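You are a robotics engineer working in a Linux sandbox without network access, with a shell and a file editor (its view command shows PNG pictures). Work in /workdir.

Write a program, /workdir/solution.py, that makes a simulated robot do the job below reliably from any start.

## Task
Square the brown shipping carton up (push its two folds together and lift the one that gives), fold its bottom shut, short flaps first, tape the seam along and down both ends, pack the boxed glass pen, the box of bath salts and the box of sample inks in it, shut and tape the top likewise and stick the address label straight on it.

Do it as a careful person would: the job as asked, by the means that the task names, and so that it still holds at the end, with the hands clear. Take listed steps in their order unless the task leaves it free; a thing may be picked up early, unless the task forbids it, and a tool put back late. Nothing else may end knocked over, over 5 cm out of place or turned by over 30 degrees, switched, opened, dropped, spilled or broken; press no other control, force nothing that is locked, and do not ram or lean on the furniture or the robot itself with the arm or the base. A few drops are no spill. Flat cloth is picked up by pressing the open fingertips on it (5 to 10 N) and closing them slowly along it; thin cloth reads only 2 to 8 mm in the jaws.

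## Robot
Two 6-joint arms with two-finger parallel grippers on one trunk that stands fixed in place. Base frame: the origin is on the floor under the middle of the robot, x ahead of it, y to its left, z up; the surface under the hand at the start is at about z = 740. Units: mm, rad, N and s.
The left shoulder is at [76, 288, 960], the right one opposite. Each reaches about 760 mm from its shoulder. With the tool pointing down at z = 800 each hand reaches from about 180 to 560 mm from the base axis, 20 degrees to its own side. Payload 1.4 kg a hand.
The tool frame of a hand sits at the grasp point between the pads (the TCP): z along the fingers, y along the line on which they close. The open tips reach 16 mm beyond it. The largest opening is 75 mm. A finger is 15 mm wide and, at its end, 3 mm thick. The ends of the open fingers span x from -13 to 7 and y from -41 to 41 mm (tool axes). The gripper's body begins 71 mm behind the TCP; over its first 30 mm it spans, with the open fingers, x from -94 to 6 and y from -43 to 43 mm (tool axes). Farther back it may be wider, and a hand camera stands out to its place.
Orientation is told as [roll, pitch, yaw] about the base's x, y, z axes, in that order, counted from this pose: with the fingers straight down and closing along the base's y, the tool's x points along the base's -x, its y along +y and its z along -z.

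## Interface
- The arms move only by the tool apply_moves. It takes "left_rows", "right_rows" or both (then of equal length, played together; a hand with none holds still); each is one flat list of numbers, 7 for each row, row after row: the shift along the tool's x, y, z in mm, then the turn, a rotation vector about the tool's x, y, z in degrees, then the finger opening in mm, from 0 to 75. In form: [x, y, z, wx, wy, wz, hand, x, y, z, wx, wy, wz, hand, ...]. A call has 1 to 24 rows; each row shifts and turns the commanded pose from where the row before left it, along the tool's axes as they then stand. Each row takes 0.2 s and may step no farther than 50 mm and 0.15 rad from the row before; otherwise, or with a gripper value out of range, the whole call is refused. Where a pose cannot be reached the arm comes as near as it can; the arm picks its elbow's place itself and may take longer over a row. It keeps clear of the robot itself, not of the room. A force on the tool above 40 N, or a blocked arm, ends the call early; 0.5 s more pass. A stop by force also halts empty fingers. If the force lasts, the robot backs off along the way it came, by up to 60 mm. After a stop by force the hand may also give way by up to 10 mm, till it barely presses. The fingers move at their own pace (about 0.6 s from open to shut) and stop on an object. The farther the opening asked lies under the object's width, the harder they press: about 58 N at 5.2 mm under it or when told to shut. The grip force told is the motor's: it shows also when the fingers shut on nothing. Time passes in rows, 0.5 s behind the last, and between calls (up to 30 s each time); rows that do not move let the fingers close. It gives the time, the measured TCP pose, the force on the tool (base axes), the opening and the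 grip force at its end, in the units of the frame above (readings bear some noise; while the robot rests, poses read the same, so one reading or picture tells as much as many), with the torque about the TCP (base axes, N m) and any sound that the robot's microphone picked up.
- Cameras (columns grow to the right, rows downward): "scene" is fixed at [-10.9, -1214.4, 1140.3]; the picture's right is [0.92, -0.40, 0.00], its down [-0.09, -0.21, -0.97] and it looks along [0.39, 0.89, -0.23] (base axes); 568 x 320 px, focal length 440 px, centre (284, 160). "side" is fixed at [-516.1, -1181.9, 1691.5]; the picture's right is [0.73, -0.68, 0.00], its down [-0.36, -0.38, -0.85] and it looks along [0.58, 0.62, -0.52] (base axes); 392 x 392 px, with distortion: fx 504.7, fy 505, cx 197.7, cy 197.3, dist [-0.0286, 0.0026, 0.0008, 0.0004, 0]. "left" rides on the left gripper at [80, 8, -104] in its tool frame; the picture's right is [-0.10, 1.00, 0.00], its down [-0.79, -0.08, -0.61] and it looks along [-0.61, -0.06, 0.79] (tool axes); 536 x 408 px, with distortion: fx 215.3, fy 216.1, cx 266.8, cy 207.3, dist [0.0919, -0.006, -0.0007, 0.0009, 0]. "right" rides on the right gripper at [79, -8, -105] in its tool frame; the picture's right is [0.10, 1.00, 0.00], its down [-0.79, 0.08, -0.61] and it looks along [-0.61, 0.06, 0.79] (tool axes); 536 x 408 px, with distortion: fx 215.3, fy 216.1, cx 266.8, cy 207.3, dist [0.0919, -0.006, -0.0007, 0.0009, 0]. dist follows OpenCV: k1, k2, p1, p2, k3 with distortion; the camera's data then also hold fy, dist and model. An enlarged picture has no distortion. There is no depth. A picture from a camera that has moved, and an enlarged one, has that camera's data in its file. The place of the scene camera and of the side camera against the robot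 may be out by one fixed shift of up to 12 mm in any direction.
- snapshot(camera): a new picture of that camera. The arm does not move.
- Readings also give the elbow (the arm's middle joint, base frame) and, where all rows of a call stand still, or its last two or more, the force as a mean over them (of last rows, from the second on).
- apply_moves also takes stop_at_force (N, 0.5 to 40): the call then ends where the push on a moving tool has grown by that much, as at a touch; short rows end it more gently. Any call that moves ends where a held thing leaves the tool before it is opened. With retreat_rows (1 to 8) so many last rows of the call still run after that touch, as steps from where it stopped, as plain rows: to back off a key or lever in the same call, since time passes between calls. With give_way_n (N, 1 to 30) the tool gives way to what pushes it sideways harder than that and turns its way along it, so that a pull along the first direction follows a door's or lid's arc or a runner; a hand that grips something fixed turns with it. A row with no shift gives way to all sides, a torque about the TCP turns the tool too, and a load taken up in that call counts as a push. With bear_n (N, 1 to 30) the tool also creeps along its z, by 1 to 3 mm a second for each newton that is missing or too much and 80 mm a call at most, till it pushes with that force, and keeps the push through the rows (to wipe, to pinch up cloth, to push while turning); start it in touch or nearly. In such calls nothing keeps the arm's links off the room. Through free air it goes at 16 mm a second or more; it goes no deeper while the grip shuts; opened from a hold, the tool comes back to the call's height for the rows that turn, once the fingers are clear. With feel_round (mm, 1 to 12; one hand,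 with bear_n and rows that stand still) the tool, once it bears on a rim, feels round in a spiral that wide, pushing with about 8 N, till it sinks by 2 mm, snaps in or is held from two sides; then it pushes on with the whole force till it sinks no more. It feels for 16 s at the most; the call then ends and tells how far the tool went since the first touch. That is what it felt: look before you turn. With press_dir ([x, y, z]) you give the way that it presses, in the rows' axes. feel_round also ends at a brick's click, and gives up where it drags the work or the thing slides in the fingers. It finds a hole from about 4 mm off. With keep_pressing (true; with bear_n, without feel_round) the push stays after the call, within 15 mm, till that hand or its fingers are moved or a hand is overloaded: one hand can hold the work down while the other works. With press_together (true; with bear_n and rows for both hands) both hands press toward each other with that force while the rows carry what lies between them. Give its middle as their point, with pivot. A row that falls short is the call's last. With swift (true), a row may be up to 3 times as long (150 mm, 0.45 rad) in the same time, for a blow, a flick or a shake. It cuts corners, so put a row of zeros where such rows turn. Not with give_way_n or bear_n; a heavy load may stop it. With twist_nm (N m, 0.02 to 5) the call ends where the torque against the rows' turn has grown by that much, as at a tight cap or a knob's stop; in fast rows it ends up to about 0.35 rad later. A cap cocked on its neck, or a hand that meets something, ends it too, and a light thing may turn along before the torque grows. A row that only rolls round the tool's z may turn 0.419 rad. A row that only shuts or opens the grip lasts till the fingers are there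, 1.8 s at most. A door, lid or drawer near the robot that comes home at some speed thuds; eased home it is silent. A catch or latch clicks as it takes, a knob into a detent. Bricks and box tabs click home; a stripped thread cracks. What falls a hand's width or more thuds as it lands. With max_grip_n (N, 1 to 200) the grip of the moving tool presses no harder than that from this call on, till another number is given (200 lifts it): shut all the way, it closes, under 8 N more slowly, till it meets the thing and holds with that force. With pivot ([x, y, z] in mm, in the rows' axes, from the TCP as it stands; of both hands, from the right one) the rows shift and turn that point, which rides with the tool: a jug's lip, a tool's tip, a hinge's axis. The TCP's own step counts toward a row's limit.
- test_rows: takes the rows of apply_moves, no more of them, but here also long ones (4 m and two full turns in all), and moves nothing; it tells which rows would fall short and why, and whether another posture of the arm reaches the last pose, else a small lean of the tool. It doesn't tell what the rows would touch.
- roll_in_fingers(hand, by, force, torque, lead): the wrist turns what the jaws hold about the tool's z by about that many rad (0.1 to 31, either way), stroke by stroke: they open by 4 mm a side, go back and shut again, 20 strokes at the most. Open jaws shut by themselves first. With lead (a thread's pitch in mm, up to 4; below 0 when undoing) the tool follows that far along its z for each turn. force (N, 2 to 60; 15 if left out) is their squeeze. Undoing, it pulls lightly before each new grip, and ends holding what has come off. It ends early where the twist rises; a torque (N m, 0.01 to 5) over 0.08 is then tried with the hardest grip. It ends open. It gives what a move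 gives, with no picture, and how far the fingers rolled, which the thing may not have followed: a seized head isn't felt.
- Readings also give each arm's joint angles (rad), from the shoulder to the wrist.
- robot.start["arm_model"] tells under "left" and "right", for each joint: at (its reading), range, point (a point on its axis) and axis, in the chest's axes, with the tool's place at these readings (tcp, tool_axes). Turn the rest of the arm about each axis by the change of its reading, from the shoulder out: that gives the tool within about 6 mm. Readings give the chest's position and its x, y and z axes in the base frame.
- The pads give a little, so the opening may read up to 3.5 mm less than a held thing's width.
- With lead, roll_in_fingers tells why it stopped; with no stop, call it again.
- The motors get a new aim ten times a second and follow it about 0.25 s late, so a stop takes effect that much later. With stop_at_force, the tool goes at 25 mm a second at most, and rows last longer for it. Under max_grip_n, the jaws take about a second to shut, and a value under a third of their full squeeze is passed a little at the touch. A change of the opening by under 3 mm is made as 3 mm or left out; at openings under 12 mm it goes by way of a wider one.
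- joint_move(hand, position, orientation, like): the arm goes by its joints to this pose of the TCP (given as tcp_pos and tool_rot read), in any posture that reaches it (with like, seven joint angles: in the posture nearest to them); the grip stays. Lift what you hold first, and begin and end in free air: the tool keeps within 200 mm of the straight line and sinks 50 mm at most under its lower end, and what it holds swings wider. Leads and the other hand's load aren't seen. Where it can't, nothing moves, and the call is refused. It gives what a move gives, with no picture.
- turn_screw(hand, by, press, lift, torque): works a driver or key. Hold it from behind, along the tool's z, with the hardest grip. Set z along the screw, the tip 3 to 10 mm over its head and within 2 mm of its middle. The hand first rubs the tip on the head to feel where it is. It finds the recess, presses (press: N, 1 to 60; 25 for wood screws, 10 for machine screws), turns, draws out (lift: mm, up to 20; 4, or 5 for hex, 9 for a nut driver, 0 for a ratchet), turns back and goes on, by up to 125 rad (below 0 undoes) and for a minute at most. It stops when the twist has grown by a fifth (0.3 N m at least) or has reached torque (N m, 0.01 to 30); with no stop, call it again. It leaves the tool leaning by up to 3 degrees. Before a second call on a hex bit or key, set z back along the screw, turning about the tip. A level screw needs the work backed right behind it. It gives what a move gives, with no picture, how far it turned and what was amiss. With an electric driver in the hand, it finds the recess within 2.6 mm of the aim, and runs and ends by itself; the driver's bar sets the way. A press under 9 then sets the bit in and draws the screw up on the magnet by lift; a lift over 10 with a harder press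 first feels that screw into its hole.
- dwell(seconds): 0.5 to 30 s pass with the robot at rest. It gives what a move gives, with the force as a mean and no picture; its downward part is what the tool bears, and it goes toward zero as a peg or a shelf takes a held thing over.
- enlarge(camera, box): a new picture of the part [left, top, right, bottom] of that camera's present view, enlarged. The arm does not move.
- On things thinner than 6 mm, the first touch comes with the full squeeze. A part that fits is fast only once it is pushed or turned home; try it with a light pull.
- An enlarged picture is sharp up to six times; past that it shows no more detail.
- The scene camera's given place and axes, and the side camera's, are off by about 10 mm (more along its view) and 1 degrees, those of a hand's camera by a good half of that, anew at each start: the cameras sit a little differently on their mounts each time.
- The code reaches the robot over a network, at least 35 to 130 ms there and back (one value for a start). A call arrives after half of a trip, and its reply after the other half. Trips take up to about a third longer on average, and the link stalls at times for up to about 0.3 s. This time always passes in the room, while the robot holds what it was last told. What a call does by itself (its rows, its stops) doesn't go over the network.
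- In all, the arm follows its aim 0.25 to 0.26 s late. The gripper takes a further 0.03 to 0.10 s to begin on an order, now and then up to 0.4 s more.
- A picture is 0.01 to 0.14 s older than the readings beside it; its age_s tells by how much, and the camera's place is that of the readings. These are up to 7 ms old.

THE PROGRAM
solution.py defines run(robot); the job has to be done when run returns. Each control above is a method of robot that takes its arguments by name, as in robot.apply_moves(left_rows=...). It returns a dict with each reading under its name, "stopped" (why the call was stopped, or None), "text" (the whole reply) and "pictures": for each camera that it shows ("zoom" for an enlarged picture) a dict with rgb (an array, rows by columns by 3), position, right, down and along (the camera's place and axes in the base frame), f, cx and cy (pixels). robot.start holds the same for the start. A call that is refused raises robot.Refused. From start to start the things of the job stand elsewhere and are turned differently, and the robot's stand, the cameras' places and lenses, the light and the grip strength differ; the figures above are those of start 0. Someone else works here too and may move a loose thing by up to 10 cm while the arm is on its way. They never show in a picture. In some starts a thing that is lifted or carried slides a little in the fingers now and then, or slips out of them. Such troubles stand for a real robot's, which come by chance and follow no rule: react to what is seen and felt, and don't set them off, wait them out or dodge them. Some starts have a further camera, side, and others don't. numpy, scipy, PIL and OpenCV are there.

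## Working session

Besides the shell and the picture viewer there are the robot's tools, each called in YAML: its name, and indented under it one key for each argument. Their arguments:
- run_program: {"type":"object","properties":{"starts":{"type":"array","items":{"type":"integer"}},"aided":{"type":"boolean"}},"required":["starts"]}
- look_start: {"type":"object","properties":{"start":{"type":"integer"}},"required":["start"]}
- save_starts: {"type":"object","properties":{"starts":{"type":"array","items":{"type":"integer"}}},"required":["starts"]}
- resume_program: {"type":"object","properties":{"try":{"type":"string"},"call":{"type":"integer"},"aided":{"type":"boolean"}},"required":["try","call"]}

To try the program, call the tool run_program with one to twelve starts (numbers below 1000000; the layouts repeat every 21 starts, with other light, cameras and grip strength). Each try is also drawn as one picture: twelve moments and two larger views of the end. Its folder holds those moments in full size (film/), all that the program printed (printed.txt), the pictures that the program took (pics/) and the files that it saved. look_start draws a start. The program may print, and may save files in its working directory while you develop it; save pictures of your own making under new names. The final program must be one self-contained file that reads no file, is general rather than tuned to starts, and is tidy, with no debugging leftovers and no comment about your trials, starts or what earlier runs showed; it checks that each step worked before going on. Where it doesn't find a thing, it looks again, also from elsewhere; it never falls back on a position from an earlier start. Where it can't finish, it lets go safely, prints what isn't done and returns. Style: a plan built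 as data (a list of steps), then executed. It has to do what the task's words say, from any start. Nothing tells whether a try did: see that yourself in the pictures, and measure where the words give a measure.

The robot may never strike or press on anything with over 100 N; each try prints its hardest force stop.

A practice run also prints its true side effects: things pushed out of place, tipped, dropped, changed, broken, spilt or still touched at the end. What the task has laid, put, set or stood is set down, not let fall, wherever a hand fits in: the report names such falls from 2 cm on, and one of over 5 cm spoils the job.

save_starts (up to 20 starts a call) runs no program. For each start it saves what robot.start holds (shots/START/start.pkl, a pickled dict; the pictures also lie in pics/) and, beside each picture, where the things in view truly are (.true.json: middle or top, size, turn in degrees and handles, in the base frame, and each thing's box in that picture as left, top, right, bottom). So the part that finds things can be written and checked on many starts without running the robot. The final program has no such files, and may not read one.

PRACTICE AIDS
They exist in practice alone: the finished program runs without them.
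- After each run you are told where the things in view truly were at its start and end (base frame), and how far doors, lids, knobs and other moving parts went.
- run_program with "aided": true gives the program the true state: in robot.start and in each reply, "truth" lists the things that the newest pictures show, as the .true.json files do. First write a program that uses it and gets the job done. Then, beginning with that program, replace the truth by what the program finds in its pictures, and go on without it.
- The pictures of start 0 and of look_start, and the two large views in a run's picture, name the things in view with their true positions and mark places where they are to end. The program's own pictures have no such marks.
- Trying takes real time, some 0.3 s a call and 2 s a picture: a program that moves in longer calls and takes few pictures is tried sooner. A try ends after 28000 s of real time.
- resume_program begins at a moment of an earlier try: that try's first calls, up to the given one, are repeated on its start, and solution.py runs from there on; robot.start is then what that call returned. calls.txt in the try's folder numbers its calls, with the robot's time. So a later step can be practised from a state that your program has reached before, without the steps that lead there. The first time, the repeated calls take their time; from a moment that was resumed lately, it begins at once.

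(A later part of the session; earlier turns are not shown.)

```bash
cd /workdir && cat src/sight.py
```

```text
# ----------------------------------------------------------------------------------------------------------------------
# Finding things in pictures
# ----------------------------------------------------------------------------------------------------------------------

TABLE_SIZE = np.array([700.0, 1300])
AREAS = [("left", (250, 550), (-50, 420)), ("left", (450, 780), (-120, 380)), ("right", (250, 600), (-780, -420)),
         ("right", (450, 800), (-780, -250)), ("right", (250, 700), (-450, 0))]


def across(frames, length, offs):
    """For each offset along the frames' x, and each frame, points of a line along the frame's y."""
    points = frames[:, None] @ np.array([[off, y, 0, 1] for off in offs for y in np.linspace(0, length, 60)])[..., None]
    return points[..., :3, 0].reshape(len(frames), len(offs), -1, 3).swapaxes(0, 1)


def front_contrast(picture, frames):
    """How much greyer it is behind each of these lines than before it."""
    points = across(frames, 1200, (-7, 7))
    before, behind = sample(cv2.blur(picture.like("grey"), (3, 3)), picture.pixels(points))
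    return (np.clip(behind - before, -0.4, 0.4) * picture.shows(points).all(axis=0)).sum(axis=1)


def side_contrast(picture, frames, inward):
    """How much the colour changes across each of these lines, where there is bare table on their inner side."""
    points = across(frames, 600, inward * np.array([-7, 7, 30]))
    pixels, colours = picture.pixels(points), cv2.blur(np.log(picture.colour), (3, 3))
    bare = sample(picture.like("grey"), pixels[1:]).prod(axis=0) * picture.shows(points[:2]).all(axis=0)
    steps = [np.clip(np.subtract(*sample(channel, pixels[:2])), -0.1, 0.1) for channel in np.moveaxis(colours, -1, 0)]
    return np.abs((steps * bare).sum(axis=2)).sum(axis=0)


def find_table(pictures, nearest):
    """The frame at the near right corner of the table, on which something lies at this distance ahead."""
    fronts = np.array([flat(x, -250, yaw) @ pose(-650 * Y) for x in np.arange(120, nearest + 25, 4) for yaw in np.arange(-3.2, 3.3, 0.8)])
    front = fronts[sum(front_contrast(picture, fronts) for picture in pictures).argmax()]
    corners = np.array([front @ pose(Y * y) for y in np.arange(-160, 161, 5)])
    sides = sum(side_contrast(picture, corners @ flat(0, y, -90, 0), inward) for picture in pictures for y, inward in ((0, -1), (TABLE_SIZE[1], 1)))
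    return corners[sides.argmax()]


def board_face(frame):
    return [Box(frame @ pose(r=rot(Y, 28)), [0, -210, 0], [3, 210, 300])]


def find_board(pictures, table):
    """The frame in the middle of the foot of the board with the instructions, or None."""
    def fitted(aside):
        frames = [nudged(table, [ahead, TABLE_SIZE[1] / 2 + aside, yaw]) for ahead in (330, 450, 570) for yaw in (-6, 0, 6)]
        frame = sweep(pictures, "white", board_face, frames, 60, 15)
        return frame, fit_outline(pictures, "white", lambda x: board_face(nudged(frame, x)), [15, 15, 5], searches=(12, 6, 3))

    frame, fit = max(map(fitted, (-135, 0, 135)), key=lambda found: found[1].count)
    return nudged(frame, fit.x) if fit.share > 0.5 and fit.count > 100 else None


def room_boxes(table, board):
    """The board with its stand, and the wall beyond the table's left edge."""
    return [Box(board @ pose(r=rot(Y, 28)), [-6, -218, -20], [40, 218, 310]), Box(board, [90, -218, 0], [300, 218, 200]),
            Box(table, [-600, TABLE_SIZE[1] + 70, -700], [900, 1700, 1300])]


def best_views(pictures, points, count=2):
    """The pictures that show most of these points from nearest."""
    def worth(picture):
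        return picture.shows(points).mean() ** 2 / np.linalg.norm(points.mean(axis=0) - picture.frame[:3, 3])
    return [picture for picture in sorted(pictures, key=worth, reverse=True)[:count] if worth(picture) > 0]


def refined(thing, pictures, frame, others=()):
    """Where a thing lies that is expected within 15 mm of a frame, or None. It may seem a little raised, as the arms sag."""
    pictures = best_views(pictures, np.vstack([box.corners() for box in thing.marks(frame)[-2:]]))
    if not pictures:
        return None
    frame = sweep(pictures, thing.colour, thing.marks, [nudged(frame, [0, 0, yaw]) for yaw in (0, -5, 5, -10, 10)], 12, 4)
    fit = fit_outline(pictures, thing.colour, lambda x: thing.marks(frame @ twist(x)), [15, 15, 5, 1, 1, 10],
                      [*others, *thing.shades(frame)], (12, 9, 5, 3))
    sure = fit.share > 0.72 and fit.count > 20 and fit.spread[:2].max() < 6 and fit.spread[5] < 2.5
    return frame @ twist(fit.x * [1, 1, 1, 0, 0, 1]) if sure else None


def found_near(thing, pictures, frame, reach, others=()):
    """Where a thing lies that may be turned in any way, within so many mm of a frame, or None."""
    views = best_views(pictures, frame[:3, 3] + SIGNS * [reach, reach, 0], 3)
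    frame = sweep(views, thing.colour, thing.marks, [nudged(frame, [0, 0, yaw]) for yaw in thing.yaws], reach, 10)
    return refined(thing, pictures, frame, others)


def fit_grasp(picture, thing, grasp):
    """The grasp, near to this one, in which a hand's picture shows the thing that it holds; or None."""
    for _ in range(2):
        frame = picture.tool @ inv(grasp)
        fit = fit_outline([picture], thing.colour, lambda x: thing.marks(frame @ grasp @ twist(x) @ inv(grasp)),
                          [4, 1, 4, 0.5, 2.5, 0.5], thing.shades(frame), (7, 4, 3))
        grasp = grasp @ inv(twist(fit.x))
    return grasp if fit.share > 0.8 and fit.count > 12 else None


def patches(picture, colour, height, others):
    """The patches of a colour that may be things with their tops at this height, as their numbers of pixels and their middles."""
    mask = (picture.like(colour) > (0.85 if colour == "white" else 0.6)) & ~picture.hidden
    _, _, stats, middles = cv2.connectedComponentsWithStats(mask.astype(np.uint8))
    counts, middles, eye = stats[:, cv2.CC_STAT_AREA], picture.on_plane(np.nan_to_num(middles), height), picture.frame[:3, 3]
    areas = counts * (((middles - eye) @ picture.frame[:3, 2]) / picture.focal[0]) ** 2
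    good = (counts > 50) & (areas > 700) & (areas < 22000) & np.all([box.entry(eye, middles - eye) > 1.3 for box in others], axis=0)
    return list(zip(counts[good], middles[good]))


def varied(carton, x):
    """The carton shifted on the table, turned, sheared and with its flaps bent, by the numbers in x."""
    result = carton.copy(corner=carton.corner + x[3]).at(carton.site + x[:3])
    result.flaps = {flap: angle + by for (flap, angle), by in zip(carton.flaps.items(), x[4:])}
    return result


def fit_carton(pictures, carton, others):
    """Lays the carton's outline on pictures, beginning with its uncreased flaps straight. Gives the carton and the fit."""
    carton = Carton(carton.frame, carton.corner, {flap: angle * (angle > 20) for flap, angle in carton.flaps.items()})
    loose = 4.0 if carton.corner > 8 else 0.1
    spread = [15, 15, 6, 2 * loose, *(loose if angle < 70 else 0.1 for angle in carton.flaps.values())]
    fit = fit_outline(pictures, "card", lambda x: varied(carton, x).boxes(), spread, others)
    return varied(carton, fit.x), fit


def flap_angle(pictures, carton, flap, expected):
    """The angle at which the free edges of a flap lie best on edges in the pictures, and whether they show well there."""
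    angles, half = np.arange(-20, 111, 1.5), (WIDTH if flap[0] in SHORT_WALLS else LENGTH) / 2 - 3
    rim = [[x, 0, FLAP] for x in np.linspace(6 - half, half - 6, 14)] + [[x, 0, z] for x in (-half, half) for z in np.linspace(30, FLAP - 4, 7)]
    points, onward = np.array([[apply(carton.flap(*flap, angle), rim + step) for angle in angles] for step in (0 * Z, np.repeat([X, Z], 14, axis=0))])
    others, scores = [box for name, box in carton.panels().items() if name != flap], 0
    for picture in pictures:
        eye, pixels = picture.frame[:3, 3], picture.pixels(points)
        shown = picture.shows(points) & ~np.any([box.entry(eye, points - eye) < 0.98 for box in others], axis=0)
        across = unit(picture.pixels(onward) - pixels)[..., None, ::-1] * [-1, 1]
        profiles = sample(cv2.GaussianBlur(picture.brightness, (0, 0), 0.7), pixels[..., None, :] + np.c_[-3:4] * across)
        scores += np.where(shown, np.minimum(np.abs(np.diff(profiles)).max(axis=-1) / 0.3, 1), 0.33).mean(axis=1) / len(pictures)
    best = (gaussian_filter1d(scores, 1) + 0.05 * np.exp(-((angles - expected) / 10) ** 2)).argmax()
    return angles[best], scores[best] > 0.42


class Sight:
    """Finds the things on the table, and the carton, with the hands' cameras."""

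    def __init__(self, rig):
        self.rig, self.table = rig, None

    def on_table(self, points, margin=0.0):
        local = apply(inv(self.table), points)[..., :2]
        return ((local > margin) & (local < TABLE_SIZE - margin)).all(axis=-1)

    def place(self, thing, frame):
        thing.frame = frame
        self.rig.obstacles[thing.name] = thing.boxes(frame)

    def scan(self, hand, xs, ys):
        """A picture of a part of the table."""
        points = np.array([[x, y, TABLE + 20] for x in np.linspace(*xs, 4) for y in np.linspace(*ys, 4)])
        return self.rig.watch(getattr(self.rig, hand), points, (280, 480), (45, 90))

    def spot(self, thing, pictures):
        """Searches pictures for a thing anywhere on the table. Gives its frame, or None."""
        found = [patch for picture in pictures for patch in patches(picture, thing.colour, TABLE + thing.size[2], self.rig.obstacles["room"])]
        tried = []
        for _, near in sorted(found, key=lambda patch: -patch[0]):
            if len(tried) < 5 and self.on_table(near, -30) and all(np.linalg.norm(near - place) > 50 for place in tried):
                tried.append(near)
                frame = found_near(thing, pictures, thing.lying(*near[:2], 0), max(0.35 * thing.size[0], 50), self.rig.besides(thing.name, "unseen"))
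                if frame is not None:
                    return frame
        return None

    def search(self, thing, pictures=()):
        """Finds a thing in these pictures or else in new ones, first of the place where it was."""
        areas = AREAS * 2
        if thing.frame is not None:
            x, y = thing.frame[:2, 3]
            areas = [("left" if y > -100 else "right", (x - 130, x + 130), (y - 130, y + 130))] * 2 + AREAS
        frame = self.spot(thing, pictures)
        if frame is None:
            frame = first((self.spot(thing, [self.scan(*area)]) for area in areas), f"the {thing.name} is not found")
        self.place(thing, frame)

    def relook(self, arm, thing):
        """Looks at a thing from where the hand is. Tells whether it lies where it was thought to."""
        before, pictures = thing.frame, [self.rig.look(arm)]
        frame = refined(thing, pictures, thing.lying(*before[:2, 3], heading(before[:, 0])), self.rig.besides(thing.name, "unseen"))
        if frame is None:
            self.search(thing, pictures)
        else:
            self.place(thing, frame)
        distance, angle = gap(before, thing.frame)
        return frame is not None and distance < 7 and angle < 5

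    def inspect(self, arm, thing):
        """Looks at a thing from above."""
        self.rig.watch(arm, thing.marks(thing.frame)[0].corners(), (150, 230), (55, 85))
        self.relook(arm, thing)

    def grasp_of(self, arm, thing):
        """How the hand's camera sees it hold a thing, or None."""
        picture, grasp = self.rig.look(arm), thing.grasp if thing.seen_grasp is None else thing.seen_grasp
        found = fit_grasp(picture, thing, grasp)
        if found is None and thing.seen_grasp is not None:
            frames = [picture.tool @ pose(r=rot(Y, angle)) @ inv(grasp) for angle in (0, -6, 6, -12, 12, -20, 20)]
            frame = sweep([picture], thing.colour, thing.marks, frames, 21, 3, picture.tool[:3, [0, 2]].T)
            found = fit_grasp(picture, thing, inv(frame) @ picture.tool)
        return found

    def carton_in(self, pictures, guesses):
        """The carton as these pictures show it, or None. It is taken to be much like one of the guesses."""
        others, best = self.rig.besides("carton"), (0.7, None)
        for reach, step, yaws in ((20, 5, range(-6, 7, 3)), (140, 14, range(-42, 43, 7))):
            for guess in guesses:
                frames = [guess.at(guess.site + [0, 0, yaw]).frame for yaw in yaws]
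                frame = sweep(pictures, "card", lambda frame: guess.copy(frame).boxes(), frames, reach, step)
                carton, fit = fit_carton(pictures, guess.copy(frame), others)
                if fit.count > 60 and fit.share > best[0]:
                    best = fit.share, carton
                if best[0] > 0.88:
                    break
            if best[1]:
                return best[1]
        return None

    def measure(self, guesses, flaps=()):
        """The carton, with the angles of these flaps, as a picture of each hand's camera shows it near the first guess; or None."""
        found = None
        for farther in (0, 50, 110):
            pictures = [self.rig.watch(arm, guesses[0].corners(), (290 + farther, 400 + farther), (40, 75)) for arm in self.rig.arms]
            carton = self.carton_in(pictures, guesses)
            if carton:
                found, sure = carton, {}
                for flap in flaps:
                    carton.flaps[flap], sure[flap] = flap_angle(pictures, carton, flap, guesses[0].flaps[flap])
                if all(sure.values()):
                    break
        return found

    def strays(self, guesses):
        """Searches one part of the table after another for a carton like the guesses, and gives the sites at which one shows."""
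        for hand, xs, ys in AREAS:
            with self.rig.without(carton=[Box(self.table, [0, 0, 0], [*TABLE_SIZE, HEIGHT + FLAP])]):
                pictures = [self.scan(hand, xs, ys)]
            frames = [guesses[0].at([np.mean(xs), np.mean(ys), yaw]).frame for yaw in range(-90, 90, 10)]
            site = guesses[0].copy(sweep(pictures, "card", lambda frame: guesses[0].copy(frame).boxes(), frames, 300, 20)).site
            carton = self.carton_in(pictures, [guess.at(site) for guess in guesses])
            if carton and self.on_table(carton.frame[:3, 3]):
                self.rig.obstacles["carton"] = carton.boxes()
                yield carton.site

    def find_carton(self, guesses, flaps):
        """Finds the carton where it is expected, or else anywhere on the table."""
        elsewhere = (self.measure([guess.at(site) for guess in guesses], flaps) for site in self.strays(guesses))
        return self.measure(guesses, flaps) or first(elsewhere, "the carton is not found")

    def taped(self, carton, lenient):
        """Whether tape, which is redder than the card, runs along the whole seam and down both ends."""
        seam = seam_of(carton)
        for arm in self.rig.arms:
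            self.rig.park(self.rig.other(arm))
            end = -arm.side * (LENGTH / 2 + BOARD)
            stations = np.array([[x, 0, 0] for x in np.linspace(0, 0.92 * end, 6)] + [[end, 0, -z] for z in (12, 20, 28)])
            points = apply(seam, stations + np.multiply.outer([-7, 7, -48, 48], Y)[:, None])
            bearing, seen = heading(seam[:3, 0] * end), np.zeros(len(stations), bool)
            for elevations, swing in (((25, 48), 45), ((45, 62), 35), ((15, 35), 65), ((30, 70), 70)):
                picture = self.rig.watch(arm, points[:, 2:].reshape(-1, 3), (190, 330), elevations, (bearing - swing, bearing + swing))
                redness = sample(cv2.blur(picture.tint[..., 0], (3, 3)), picture.pixels(points))
                seen |= picture.shows(points).all(axis=0) & (redness[:2].min(axis=0) > redness[2:].mean(axis=0) + 0.045)
                if seen.all():
                    break
            if seen.sum() < len(seen) - lenient:
                return False
        return True

    def inside(self, arm, thing, carton):
        """Whether a thing shows through the carton's opening."""
        picture, mouth = self.rig.look(arm), seam_of(carton)
        v, u = np.nonzero((picture.like(thing.colour) > 0.5) & ~picture.hidden)
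        if len(u) < 150:
            return False
        places = apply(inv(mouth), picture.on_plane(np.column_stack([u, v]), thing.frame[2, 3] + thing.size[2] / 2))
        return (np.abs(places[:, :2]) < [LENGTH / 2, WIDTH / 2]).all(axis=1).sum() > 150
```

```bash
cd /workdir && cat tools/lib.py; cat tools/dr.sh; cat build.sh; ls exp | tail -20; cat exp/$(ls -t exp | head -1)
```

```text
import pickle,sys,glob,json,os
for _f in open('/workdir/src/ORDER').read().split(): exec(compile(open('/workdir/src/'+_f).read(),_f,'exec'))
exec(open('/workdir/dev/harness.py').read())
class FakeRobot:
    class Refused(Exception): pass
    def __init__(s,n): s.start=pickle.load(open(f'/workdir/shots/{n}/start.pkl','rb'))
def truth_of(n):
    return {SHORT(t['name']):t for f in glob.glob(f'/workdir/shots/{n}/pics/*.true.json') for t in json.load(open(f))['things']}
def carton_of(t):
    if 'c' in t: return flat(*t['c']['centre'][:2],t['c']['yaw'])
    w=t.get('c_back_wall') or t['c_right_wall']; yaw=heading(-np.array(w['axis']))-90
    T=flat(*w['pivot'][:2],yaw); return T@pose([-265 if 'c_back_wall' in t else -115,0,0])
_J=Job; exec(open('/workdir/exp/common.py').read()); Job=_J
def job_of(pat):
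    job=load(sorted(glob.glob('/workdir/runs/'+pat))[-1])['job']; job.note=None; job.rig.squeeze=job.rig.wariness=0.0
    for a in job.rig.arms: a.calibrate(a.errors); vars(a).setdefault('thickness',0.)
    return job
def joints_of(run):
    out={}
    with open(f'/workdir/runs/{run}/joints.pkl','rb') as h:
        while True:
            try: r=pickle.load(h)
            except EOFError: return out
            out.setdefault(r[1],{})[r[0]]=dict(zip('tag goal q way lead push weight rows angles sent'.split(),r[2:]))
def state_at(J,name,n): return J[name][max(k for k in J[name] if k<=n)]
#!/bin/bash
# dr.sh N... : dry runs of the current sources, P at a time, short report
cd /workdir
OUT=/tmp/dry_solution.py ./build.sh dev/aid.py
printf "%s\n" "$@" | xargs -P ${P:-2} -I{} sh -c 'timeout 900 python3 tools/dry.py {} why > /tmp/dry_{}.txt 2>&1'
for n in "$@"; do echo "[$n] $(grep -o "sites .*" /tmp/dry/$n/log.txt | tr -d ' ')"; uniq /tmp/dry_$n.txt | tail -${T:-5} | cut -c1-170; done
#!/bin/bash
# build.sh [extra files...]: sources + harness + extras -> solution.py ; no extras = final program
cd /workdir
python3 - "$@" <<'P'
import sys,re
parts=[open('src/'+f).read().strip('\n') for f in open('src/ORDER').read().split()]
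if len(sys.argv)>1: parts+=[open(f).read().strip('\n') for f in ['dev/harness.py']+sys.argv[1:]]
s='\n\n\n'.join(parts)+'\n'
if len(sys.argv)==1: s=re.sub(r'\n *self\.note\(.*','',s)
compile(s,'solution.py','exec'); open(__import__('os').environ.get('OUT','solution.py'),'w').write(s)
P
e7.py
e8.py
e9.py
fr.py
fr2.py
fr3.py
fr4.py
fr5.py
fric.py
goods.py
h.py
man.py
probe.py
r.py
settle.py
sq.py
stop2.py
tape.py
tum.py
x.py
RESUME='089_start59/ck_0224*'; STOP_AFTER=10; PATIENCE=52
RESTORE, SLIDING = 1, 10
```

```bash
cd /workdir && rm -rf src_old_101 && cp -r src src_old_101 && grep -n "plan_folding\|CREASINGS\|Creasing\|Fold\b" src/*.py dev/*.py tools/dry.py | cut -c1-200; cat src/taping.py src/label.py
```

```text
src/handling.py:50:Fold = namedtuple("Fold", "press wall_of angles")
src/handling.py:51:Creasing = namedtuple("Creasing", "last place radii moments")
src/handling.py:58:CREASINGS = {SHORT_WALLS: Creasing(148, 0, ([0, 90, 148], [62, 56, 38]), ([17, 60, 90, 150], [350, 370, 260, 170])),
src/handling.py:59:             LONG_WALLS: Creasing(90, -20, ([0, 90], [60, 54]), ([14, 25, 55, 70, 90], [350, 430, 430, 340, 260]))}
src/handling.py:336:    def plan_folding(self, carton, walls):
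src/handling.py:342:        carton, end, arms, creasing = carton.copy(corner=90), carton.up, self.rig.arms, CREASINGS[walls]
src/handling.py:362:        return ways and Fold(Press(ways, stages, tracks, pushes, braces), wall_of, angles)
src/job.py:113:        return self.plan_taping(carton) and self.hands.plan_folding(carton.folded(SHORT_WALLS, carton.up, 90), LONG_WALLS)
src/job.py:125:                and hands.plan_push(carton, slanted[0]) and hands.plan_folding(carton, SHORT_WALLS) and self.plan_closing(slanted[0]))
src/job.py:321:        self.hands.fold(self.arrange(partial(self.hands.plan_folding, walls=SHORT_WALLS), self.sites[end]))
# ----------------------------------------------------------------------------------------------------------------------
# Taping a seam
# ----------------------------------------------------------------------------------------------------------------------

ROLLER, ROLLER_RADIUS = np.array([142, -49.5, 0]), 12.0
WALL_REACH, TAIL = LENGTH / 2 + BOARD + ROLLER_RADIUS, 44.0
DRAG = 0.9                                                        # N with which the running tape holds the gun back
Strip = namedtuple("Strip", "seam grasp start hold brace slopes")


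def gun_at(seam, along_it, above, slope):
    """The gun's frame with its roller's axle at a place by the seam and its handle raised by a slope in degrees."""
    turned = seam[:3, :3] @ axes(-Y, X) @ rot(Z, -slope)
    return pose(apply(seam, [along_it, 0, above]) - turned @ ROLLER, turned)


def blade_reach(slope):
    """Where along the seam the roller is when the gun leans on the left wall with its blade."""
    return -LENGTH / 2 - BOARD - max(ROLLER_RADIUS, 25.5 * np.sin(np.radians(slope)) - 10 * np.cos(np.radians(slope)))


STATIONS = [(WALL_REACH + 30, -TAIL), (WALL_REACH, -TAIL), (WALL_REACH, 0), (100, 12), (50, 12),
            (0, 12), (-50, 12), (-100, 12), (-WALL_REACH, 0), (-WALL_REACH, -TAIL), (blade_reach(50), -TAIL)]


class Taping:
    """The right hand draws the gun up the right wall, along the seam and down the left wall; the left holds the carton."""

    def __init__(self, rig, hands):
        self.rig, self.hands = rig, hands

    def plan(self, shut, grasp):
        """How to tape this carton with the gun in this grasp, or None."""
        rig, seam = self.rig, seam_of(shut)
        scene = dict(ignore=("carton", "table"), touched=[shut.boxes()] * 5, thrust=-15 * Z)
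        slopes = np.array([0, 10, 20, 30, 36, 50, 60, 70, 80, 90])
        layers = [[gun_at(seam, *station, slope) @ grasp for slope in slopes] for station in STATIONS]
        costs, best = np.zeros((len(STATIONS), len(slopes))), None
        costs[:3, :-1] = costs[3, :-3] = costs[10, slopes != 50] = np.inf
        for finish in slopes[2:5]:
            costs[7:10] = np.where(slopes == finish, 0, np.inf)
            gun = rig.plan(rig.right, layers, costs, np.abs(slopes[:, None] - slopes) < 35, ignore=("carton", "arm"), grip=22)
            if gun is None:
                continue
            for spot in ([-40, 0, 0], [-50, 30, 0], [-50, 62, 0]):
                points = apply(seam, spot) + np.outer([25, 0, 0, 0, 0], Z)
                with rig.right.supposing(push=rig.right.bend_for(gun.qs[7], -5 * Z - DRAG * seam[:3, 0], apply(inv(grasp), ROLLER))):
                    brace = rig.plan(rig.left, **fingertip_layers(points, np.tile(Z, (5, 1)), 52), **scene, others=gun.qs[[7, 7, 8, 9, 10]], grip=0)
                if brace and (best is None or gun.cost + brace.cost + spot[1] / 10 < best[0]):
                    best = gun.cost + brace.cost + spot[1] / 10, gun, brace
        if best is None:
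            return None
        _, gun, brace = best
        turns, links, leans = paired_turns([0, 180], np.arange(-56, 57, 8))
        faces = np.array([seam @ pose([-55, 0, above], axes(-Y, X)) for above in (60, 30, 0, 0, 28)])
        hold = rig.plan(rig.left, faces[:, None] @ touching(0 * Y, Y, turns), ((np.abs(leans) - 40) / 25) ** 2, links, **scene,
                        others=gun.qs[[0, 0, 2, 4, 4]], grip=75)
        return hold and Strip(seam, grasp, gun.qs[0], hold, brace, slopes[gun.picks])

    def roll(self, seam, grasp, keys, **options):
        """Takes the roller through places, each with the gun's slope and its push along the seam and upward.

        Gives where the roller has got to, by the seam."""
        arm, at = self.rig.right, apply(inv(grasp), ROLLER)
        self.rig.straight({arm: [gun_at(seam, *key[:3]) @ grasp for key in keys]},
                          {arm: [seam[:3, :3] @ [key[3], 0, key[4]] for key in keys]}, at=at, **{"step": 8, **options})
        self.note("roller", keys[-1], apply(inv(seam) @ arm.tool, at))
        return apply(inv(seam) @ arm.tool, at)

    def stick(self, roll):
        """Presses the roller on the right wall until tape is heard to come off the roll. Gives the push that it took."""
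        for push in (-5, -6.5, -8):
            self.rig.heard = ""
            roll([(WALL_REACH, -TAIL - 8, 90, push, 0), (WALL_REACH, -TAIL, 90, push, 0)], rows=4)
            if "rip" in self.rig.heard:
                return push
        raise Trouble("the tape does not stick")

    def tape(self, strip, shut):
        rig, (seam, grasp, _, hold, brace, slopes) = self.rig, strip
        left, right, lengthwise = rig.left, rig.right, seam[:3, 0]
        roll = partial(self.roll, seam, grasp)
        self.hands.expect(shut)
        self.hands.go_to({left: hold}, {left: 75})
        rig.straight({left: [hold.poses[1], blend(hold.poses[1], hold.poses[2], 0.5), hold.poses[2]]}, {left: np.outer([-2, -8, -14], Z)}, rows=4)
        self.hands.place_carton(shut)
        rig.fingers({left: 44})

        roll([(WALL_REACH + 8, -TAIL - 8, 90, 0, 0)])
        rig.settle(right, at=apply(inv(grasp), ROLLER))
        rig.straight({left: hold.poses[2]}, {left: -15 * Z + 2.5 * lengthwise}, rows=2)
        roll([(WALL_REACH, -TAIL - 8, 90, 0, 0)], rows=3)
        push = self.stick(roll)
        wall = roll([(WALL_REACH, -14, 90, push, 0)], step=5)[0]
        climbed = (roll([(WALL_REACH, above, 90, push, 0)], rows=2) for above in range(-4, 21, 4))
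        reached = first((along_it for along_it, _, above in climbed if along_it < wall - 7 and above > 4), "the roller does not come up on to the carton")
        on_top = [(min(along_it, reached), above, slope, -DRAG, -6) for (along_it, above), slope in zip(STATIONS[3:8], slopes[3:8])]
        roll(on_top[:2], rows=4)
        rig.straight({left: hold.poses[3:]}, rows=3)
        rig.park(left)
        roll(on_top[2:])

        slope = slopes[9]
        self.hands.go_to({left: brace})
        rig.straight({left: brace.poses[[1, 1]]}, {left: [0 * Z, -15 * Z - 2 * lengthwise]}, rows=4)
        self.note("braced")
        if not any(roll([(along_it, 12, slope, -2 * DRAG, -4.5)], rows=2)[2] < 3 for along_it in range(-108, -160, -5)):
            raise Trouble("the roller does not go over the carton's edge")
        above = next((above for above in (-8, -14, -20) if roll([(-WALL_REACH, above, slope, 1, 0)], rows=2)[2] < -6), -26)
        roll([(-WALL_REACH, above - 3, slope, 5, 0), (-WALL_REACH, above - 10, slope, 5, 0)], rows=4)
        roll([(-WALL_REACH, -TAIL - 4, slope, 5, 0)], step=5)
        rig.heard = ""
        for slope in (46, 52, 58):
            roll([(blade_reach(slope), -TAIL - 4, slope, 3, 0)], degrees=3)
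            if "snap" in rig.heard:
                break
        roll([(blade_reach(slope) - 8, -TAIL - 4, slope, 0, 0)], rows=3)
        rig.straight({left: brace.poses[[1, 0]]}, rows=3)
        rig.park(left)
        for off in (40, 80, 130):
            if "snap" not in rig.heard:
                roll([(-WALL_REACH - off, -TAIL - 4, 72, 0, 0)], degrees=4)
        rig.straight({right: shifted(right.target, 70 * Z - 25 * lengthwise)})
# ----------------------------------------------------------------------------------------------------------------------
# The label
# ----------------------------------------------------------------------------------------------------------------------

LABEL_LENGTH, PINCHED, GAPE = 114.0, 14.0, 28.0
LABEL_SPOT = pose([-3, -30, 0])                                   # in the frame of the seam
Pinch = namedtuple("Pinch", "swing side")
PINCHES = [Pinch(swing, side) for swing in (-15, 0, -28, 15, -40, 28) for side in (-1, 1)]
Sticking = namedtuple("Sticking", "take lay pin")


def pinching(label, pinch, pitch, raised=0.0):
    """The tool's pose with the label's near end between the fingertips, raised about its far end by so many degrees."""
    tip = LABEL_LENGTH / 2 * X - (LABEL_LENGTH - PINCHED) * rot(Y, raised)[:, 0]
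    return label @ pose(tip, rot(Y, pitch) @ rot(Z, pinch.swing) @ axes(X, pinch.side * Y)) @ pose(-TIP)


class Labelling:
    """The left hand takes the label and lays it on the carton, the right one pins it, and one of them dabs it down."""

    def __init__(self, rig, hands):
        self.rig, self.hands = rig, hands

    def plan_taking(self, label, pinch):
        ways = [[shifted(at, -35 * unit(at[:3, 2] * [1, 1, 0])), at, pinching(label, pinch, pitch, 25), shifted(at, 70 * Z - 20 * label[:3, 0])]
                for pitch in (0, 10, 20, 30) for at in [shifted(pinching(label, pinch, pitch), -pitch / 10 * Z)]]
        return self.rig.choose(self.rig.left, ways, np.array([0, 1, 3, 12]), grip=GAPE, room=7, ignore=("label", "arm"))

    def plan_dabbing(self, carton):
        """The arm that can best press the label on, and its way; or None."""
        turns, links, leans = paired_turns([0, 180], np.arange(-56, 57, 8))
        places = [(50, 20), *((x, 0) for x in np.linspace(50, -50, 6))]
        faces = np.array([seam_of(carton) @ LABEL_SPOT @ pose([x, 0, above], axes(-Y, X)) for x, above in places])
        ways = [(arm, self.rig.plan(arm, faces[:, None] @ touching(0 * Y, Y, turns), ((np.abs(leans) - 30) / 25) ** 2, links,
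                                    grip=56, ignore=("carton", "arm"), touched=[carton.boxes()] * len(places))) for arm in self.rig.arms]
        return min((choice for choice in ways if choice[1]), key=lambda choice: choice[1].cost, default=None)

    def plan(self, carton, label):
        """The ways of both hands for sticking this label on the carton, or None."""
        rig, walls, spot, best = self.rig, carton.boxes(), seam_of(carton) @ LABEL_SPOT, None
        points = apply(spot, [[44, 0, 25], [44, 0, 0], [5, 0, 0], [5, 0, 25]])
        for pinch in PINCHES if self.plan_dabbing(carton) else ():
            take = self.plan_taking(label, pinch)
            ways = [[shifted(pinching(spot, pinch, pitch, 50), 25 * Z)] + [pinching(spot, pinch, pitch, raised) for raised in (45, 30, 17, 6)]
                    + [pinching(spot, pinch, pitch, 6) @ pose(-40 * Z)] for pitch in (28, 34, 40)]
            lay = take and rig.choose(rig.left, ways, np.array([0, 1, 4]), grip=8, ignore=("carton", "arm"), touched=[walls] * 6, room=2)
            with rig.left.supposing(grip=8):
                pin = lay and rig.plan(rig.right, **fingertip_layers(points, np.tile(Z, (4, 1)), 55), grip=0, thrust=-5 * Z,
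                                       ignore=("carton",), touched=[walls] * 4, others=lay.qs[[4] * 4])
            cost = pin and take.cost + lay.cost + pin.cost + abs(pinch.swing) / 8
            if pin and (best is None or cost < best[0]):
                best = cost, Sticking(take, lay, pin)

    def take(self, way):
        rig, left = self.rig, self.rig.left
        self.hands.go_to({left: way}, {left: GAPE})
        rig.straight({left: way.poses[1]}, step=8)
        if not rig.settle(left, within=1.2):
            rig.straight({left: way.poses[0]})
            raise Trouble("something keeps the fingers from the label")
        rig.fingers({left: 0})
        rig.straight({left: way.poses[2:]}, step=8)
        self.note("label taken")

    def press(self, arm, at, force):
        """Comes down on a place from just above it, and presses."""
        self.rig.straight({arm: [shifted(at, 10 * Z), at, at]}, {arm: np.outer([0, 0, -force], Z)}, rows=2)

    def lift(self, arm):
        self.rig.straight({arm: [arm.target, shifted(arm.target, 10 * Z)]}, rows=2)

    def lay(self, lay, pin):
        rig, (left, right) = self.rig, self.rig.arms
        with left.supposing(held=np.array([[0, 0, z, 42] for z in (45, 80)])):
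            self.hands.go_to({left: lay})
        rig.straight({left: lay.poses[1]}, step=8)
        rig.settle(left, within=1.2)
        rig.straight({left: lay.poses[2:5]}, step=6)
        self.note("laid")
        self.hands.go_to({right: pin})
        self.press(right, pin.poses[1], 5)
        self.lift(right)
        self.press(right, pin.poses[2], 5)
        self.note("pinned")
        rig.fingers({left: 8})
        rig.straight({left: lay.poses[5]}, step=4)
        self.lift(right)
        rig.straight({right: pin.poses[3]})
        rig.park(right)

    def dab(self, arm, way):
        """Presses the label on with the fingertips, place by place."""
        self.rig.park(self.rig.other(arm))
        for opening in (16, 56):
            self.hands.go_to({arm: way}, {arm: opening})
            for place in way.poses[1:]:
                self.press(arm, place, 7)
                self.lift(arm)
            self.note("dabbed")
```

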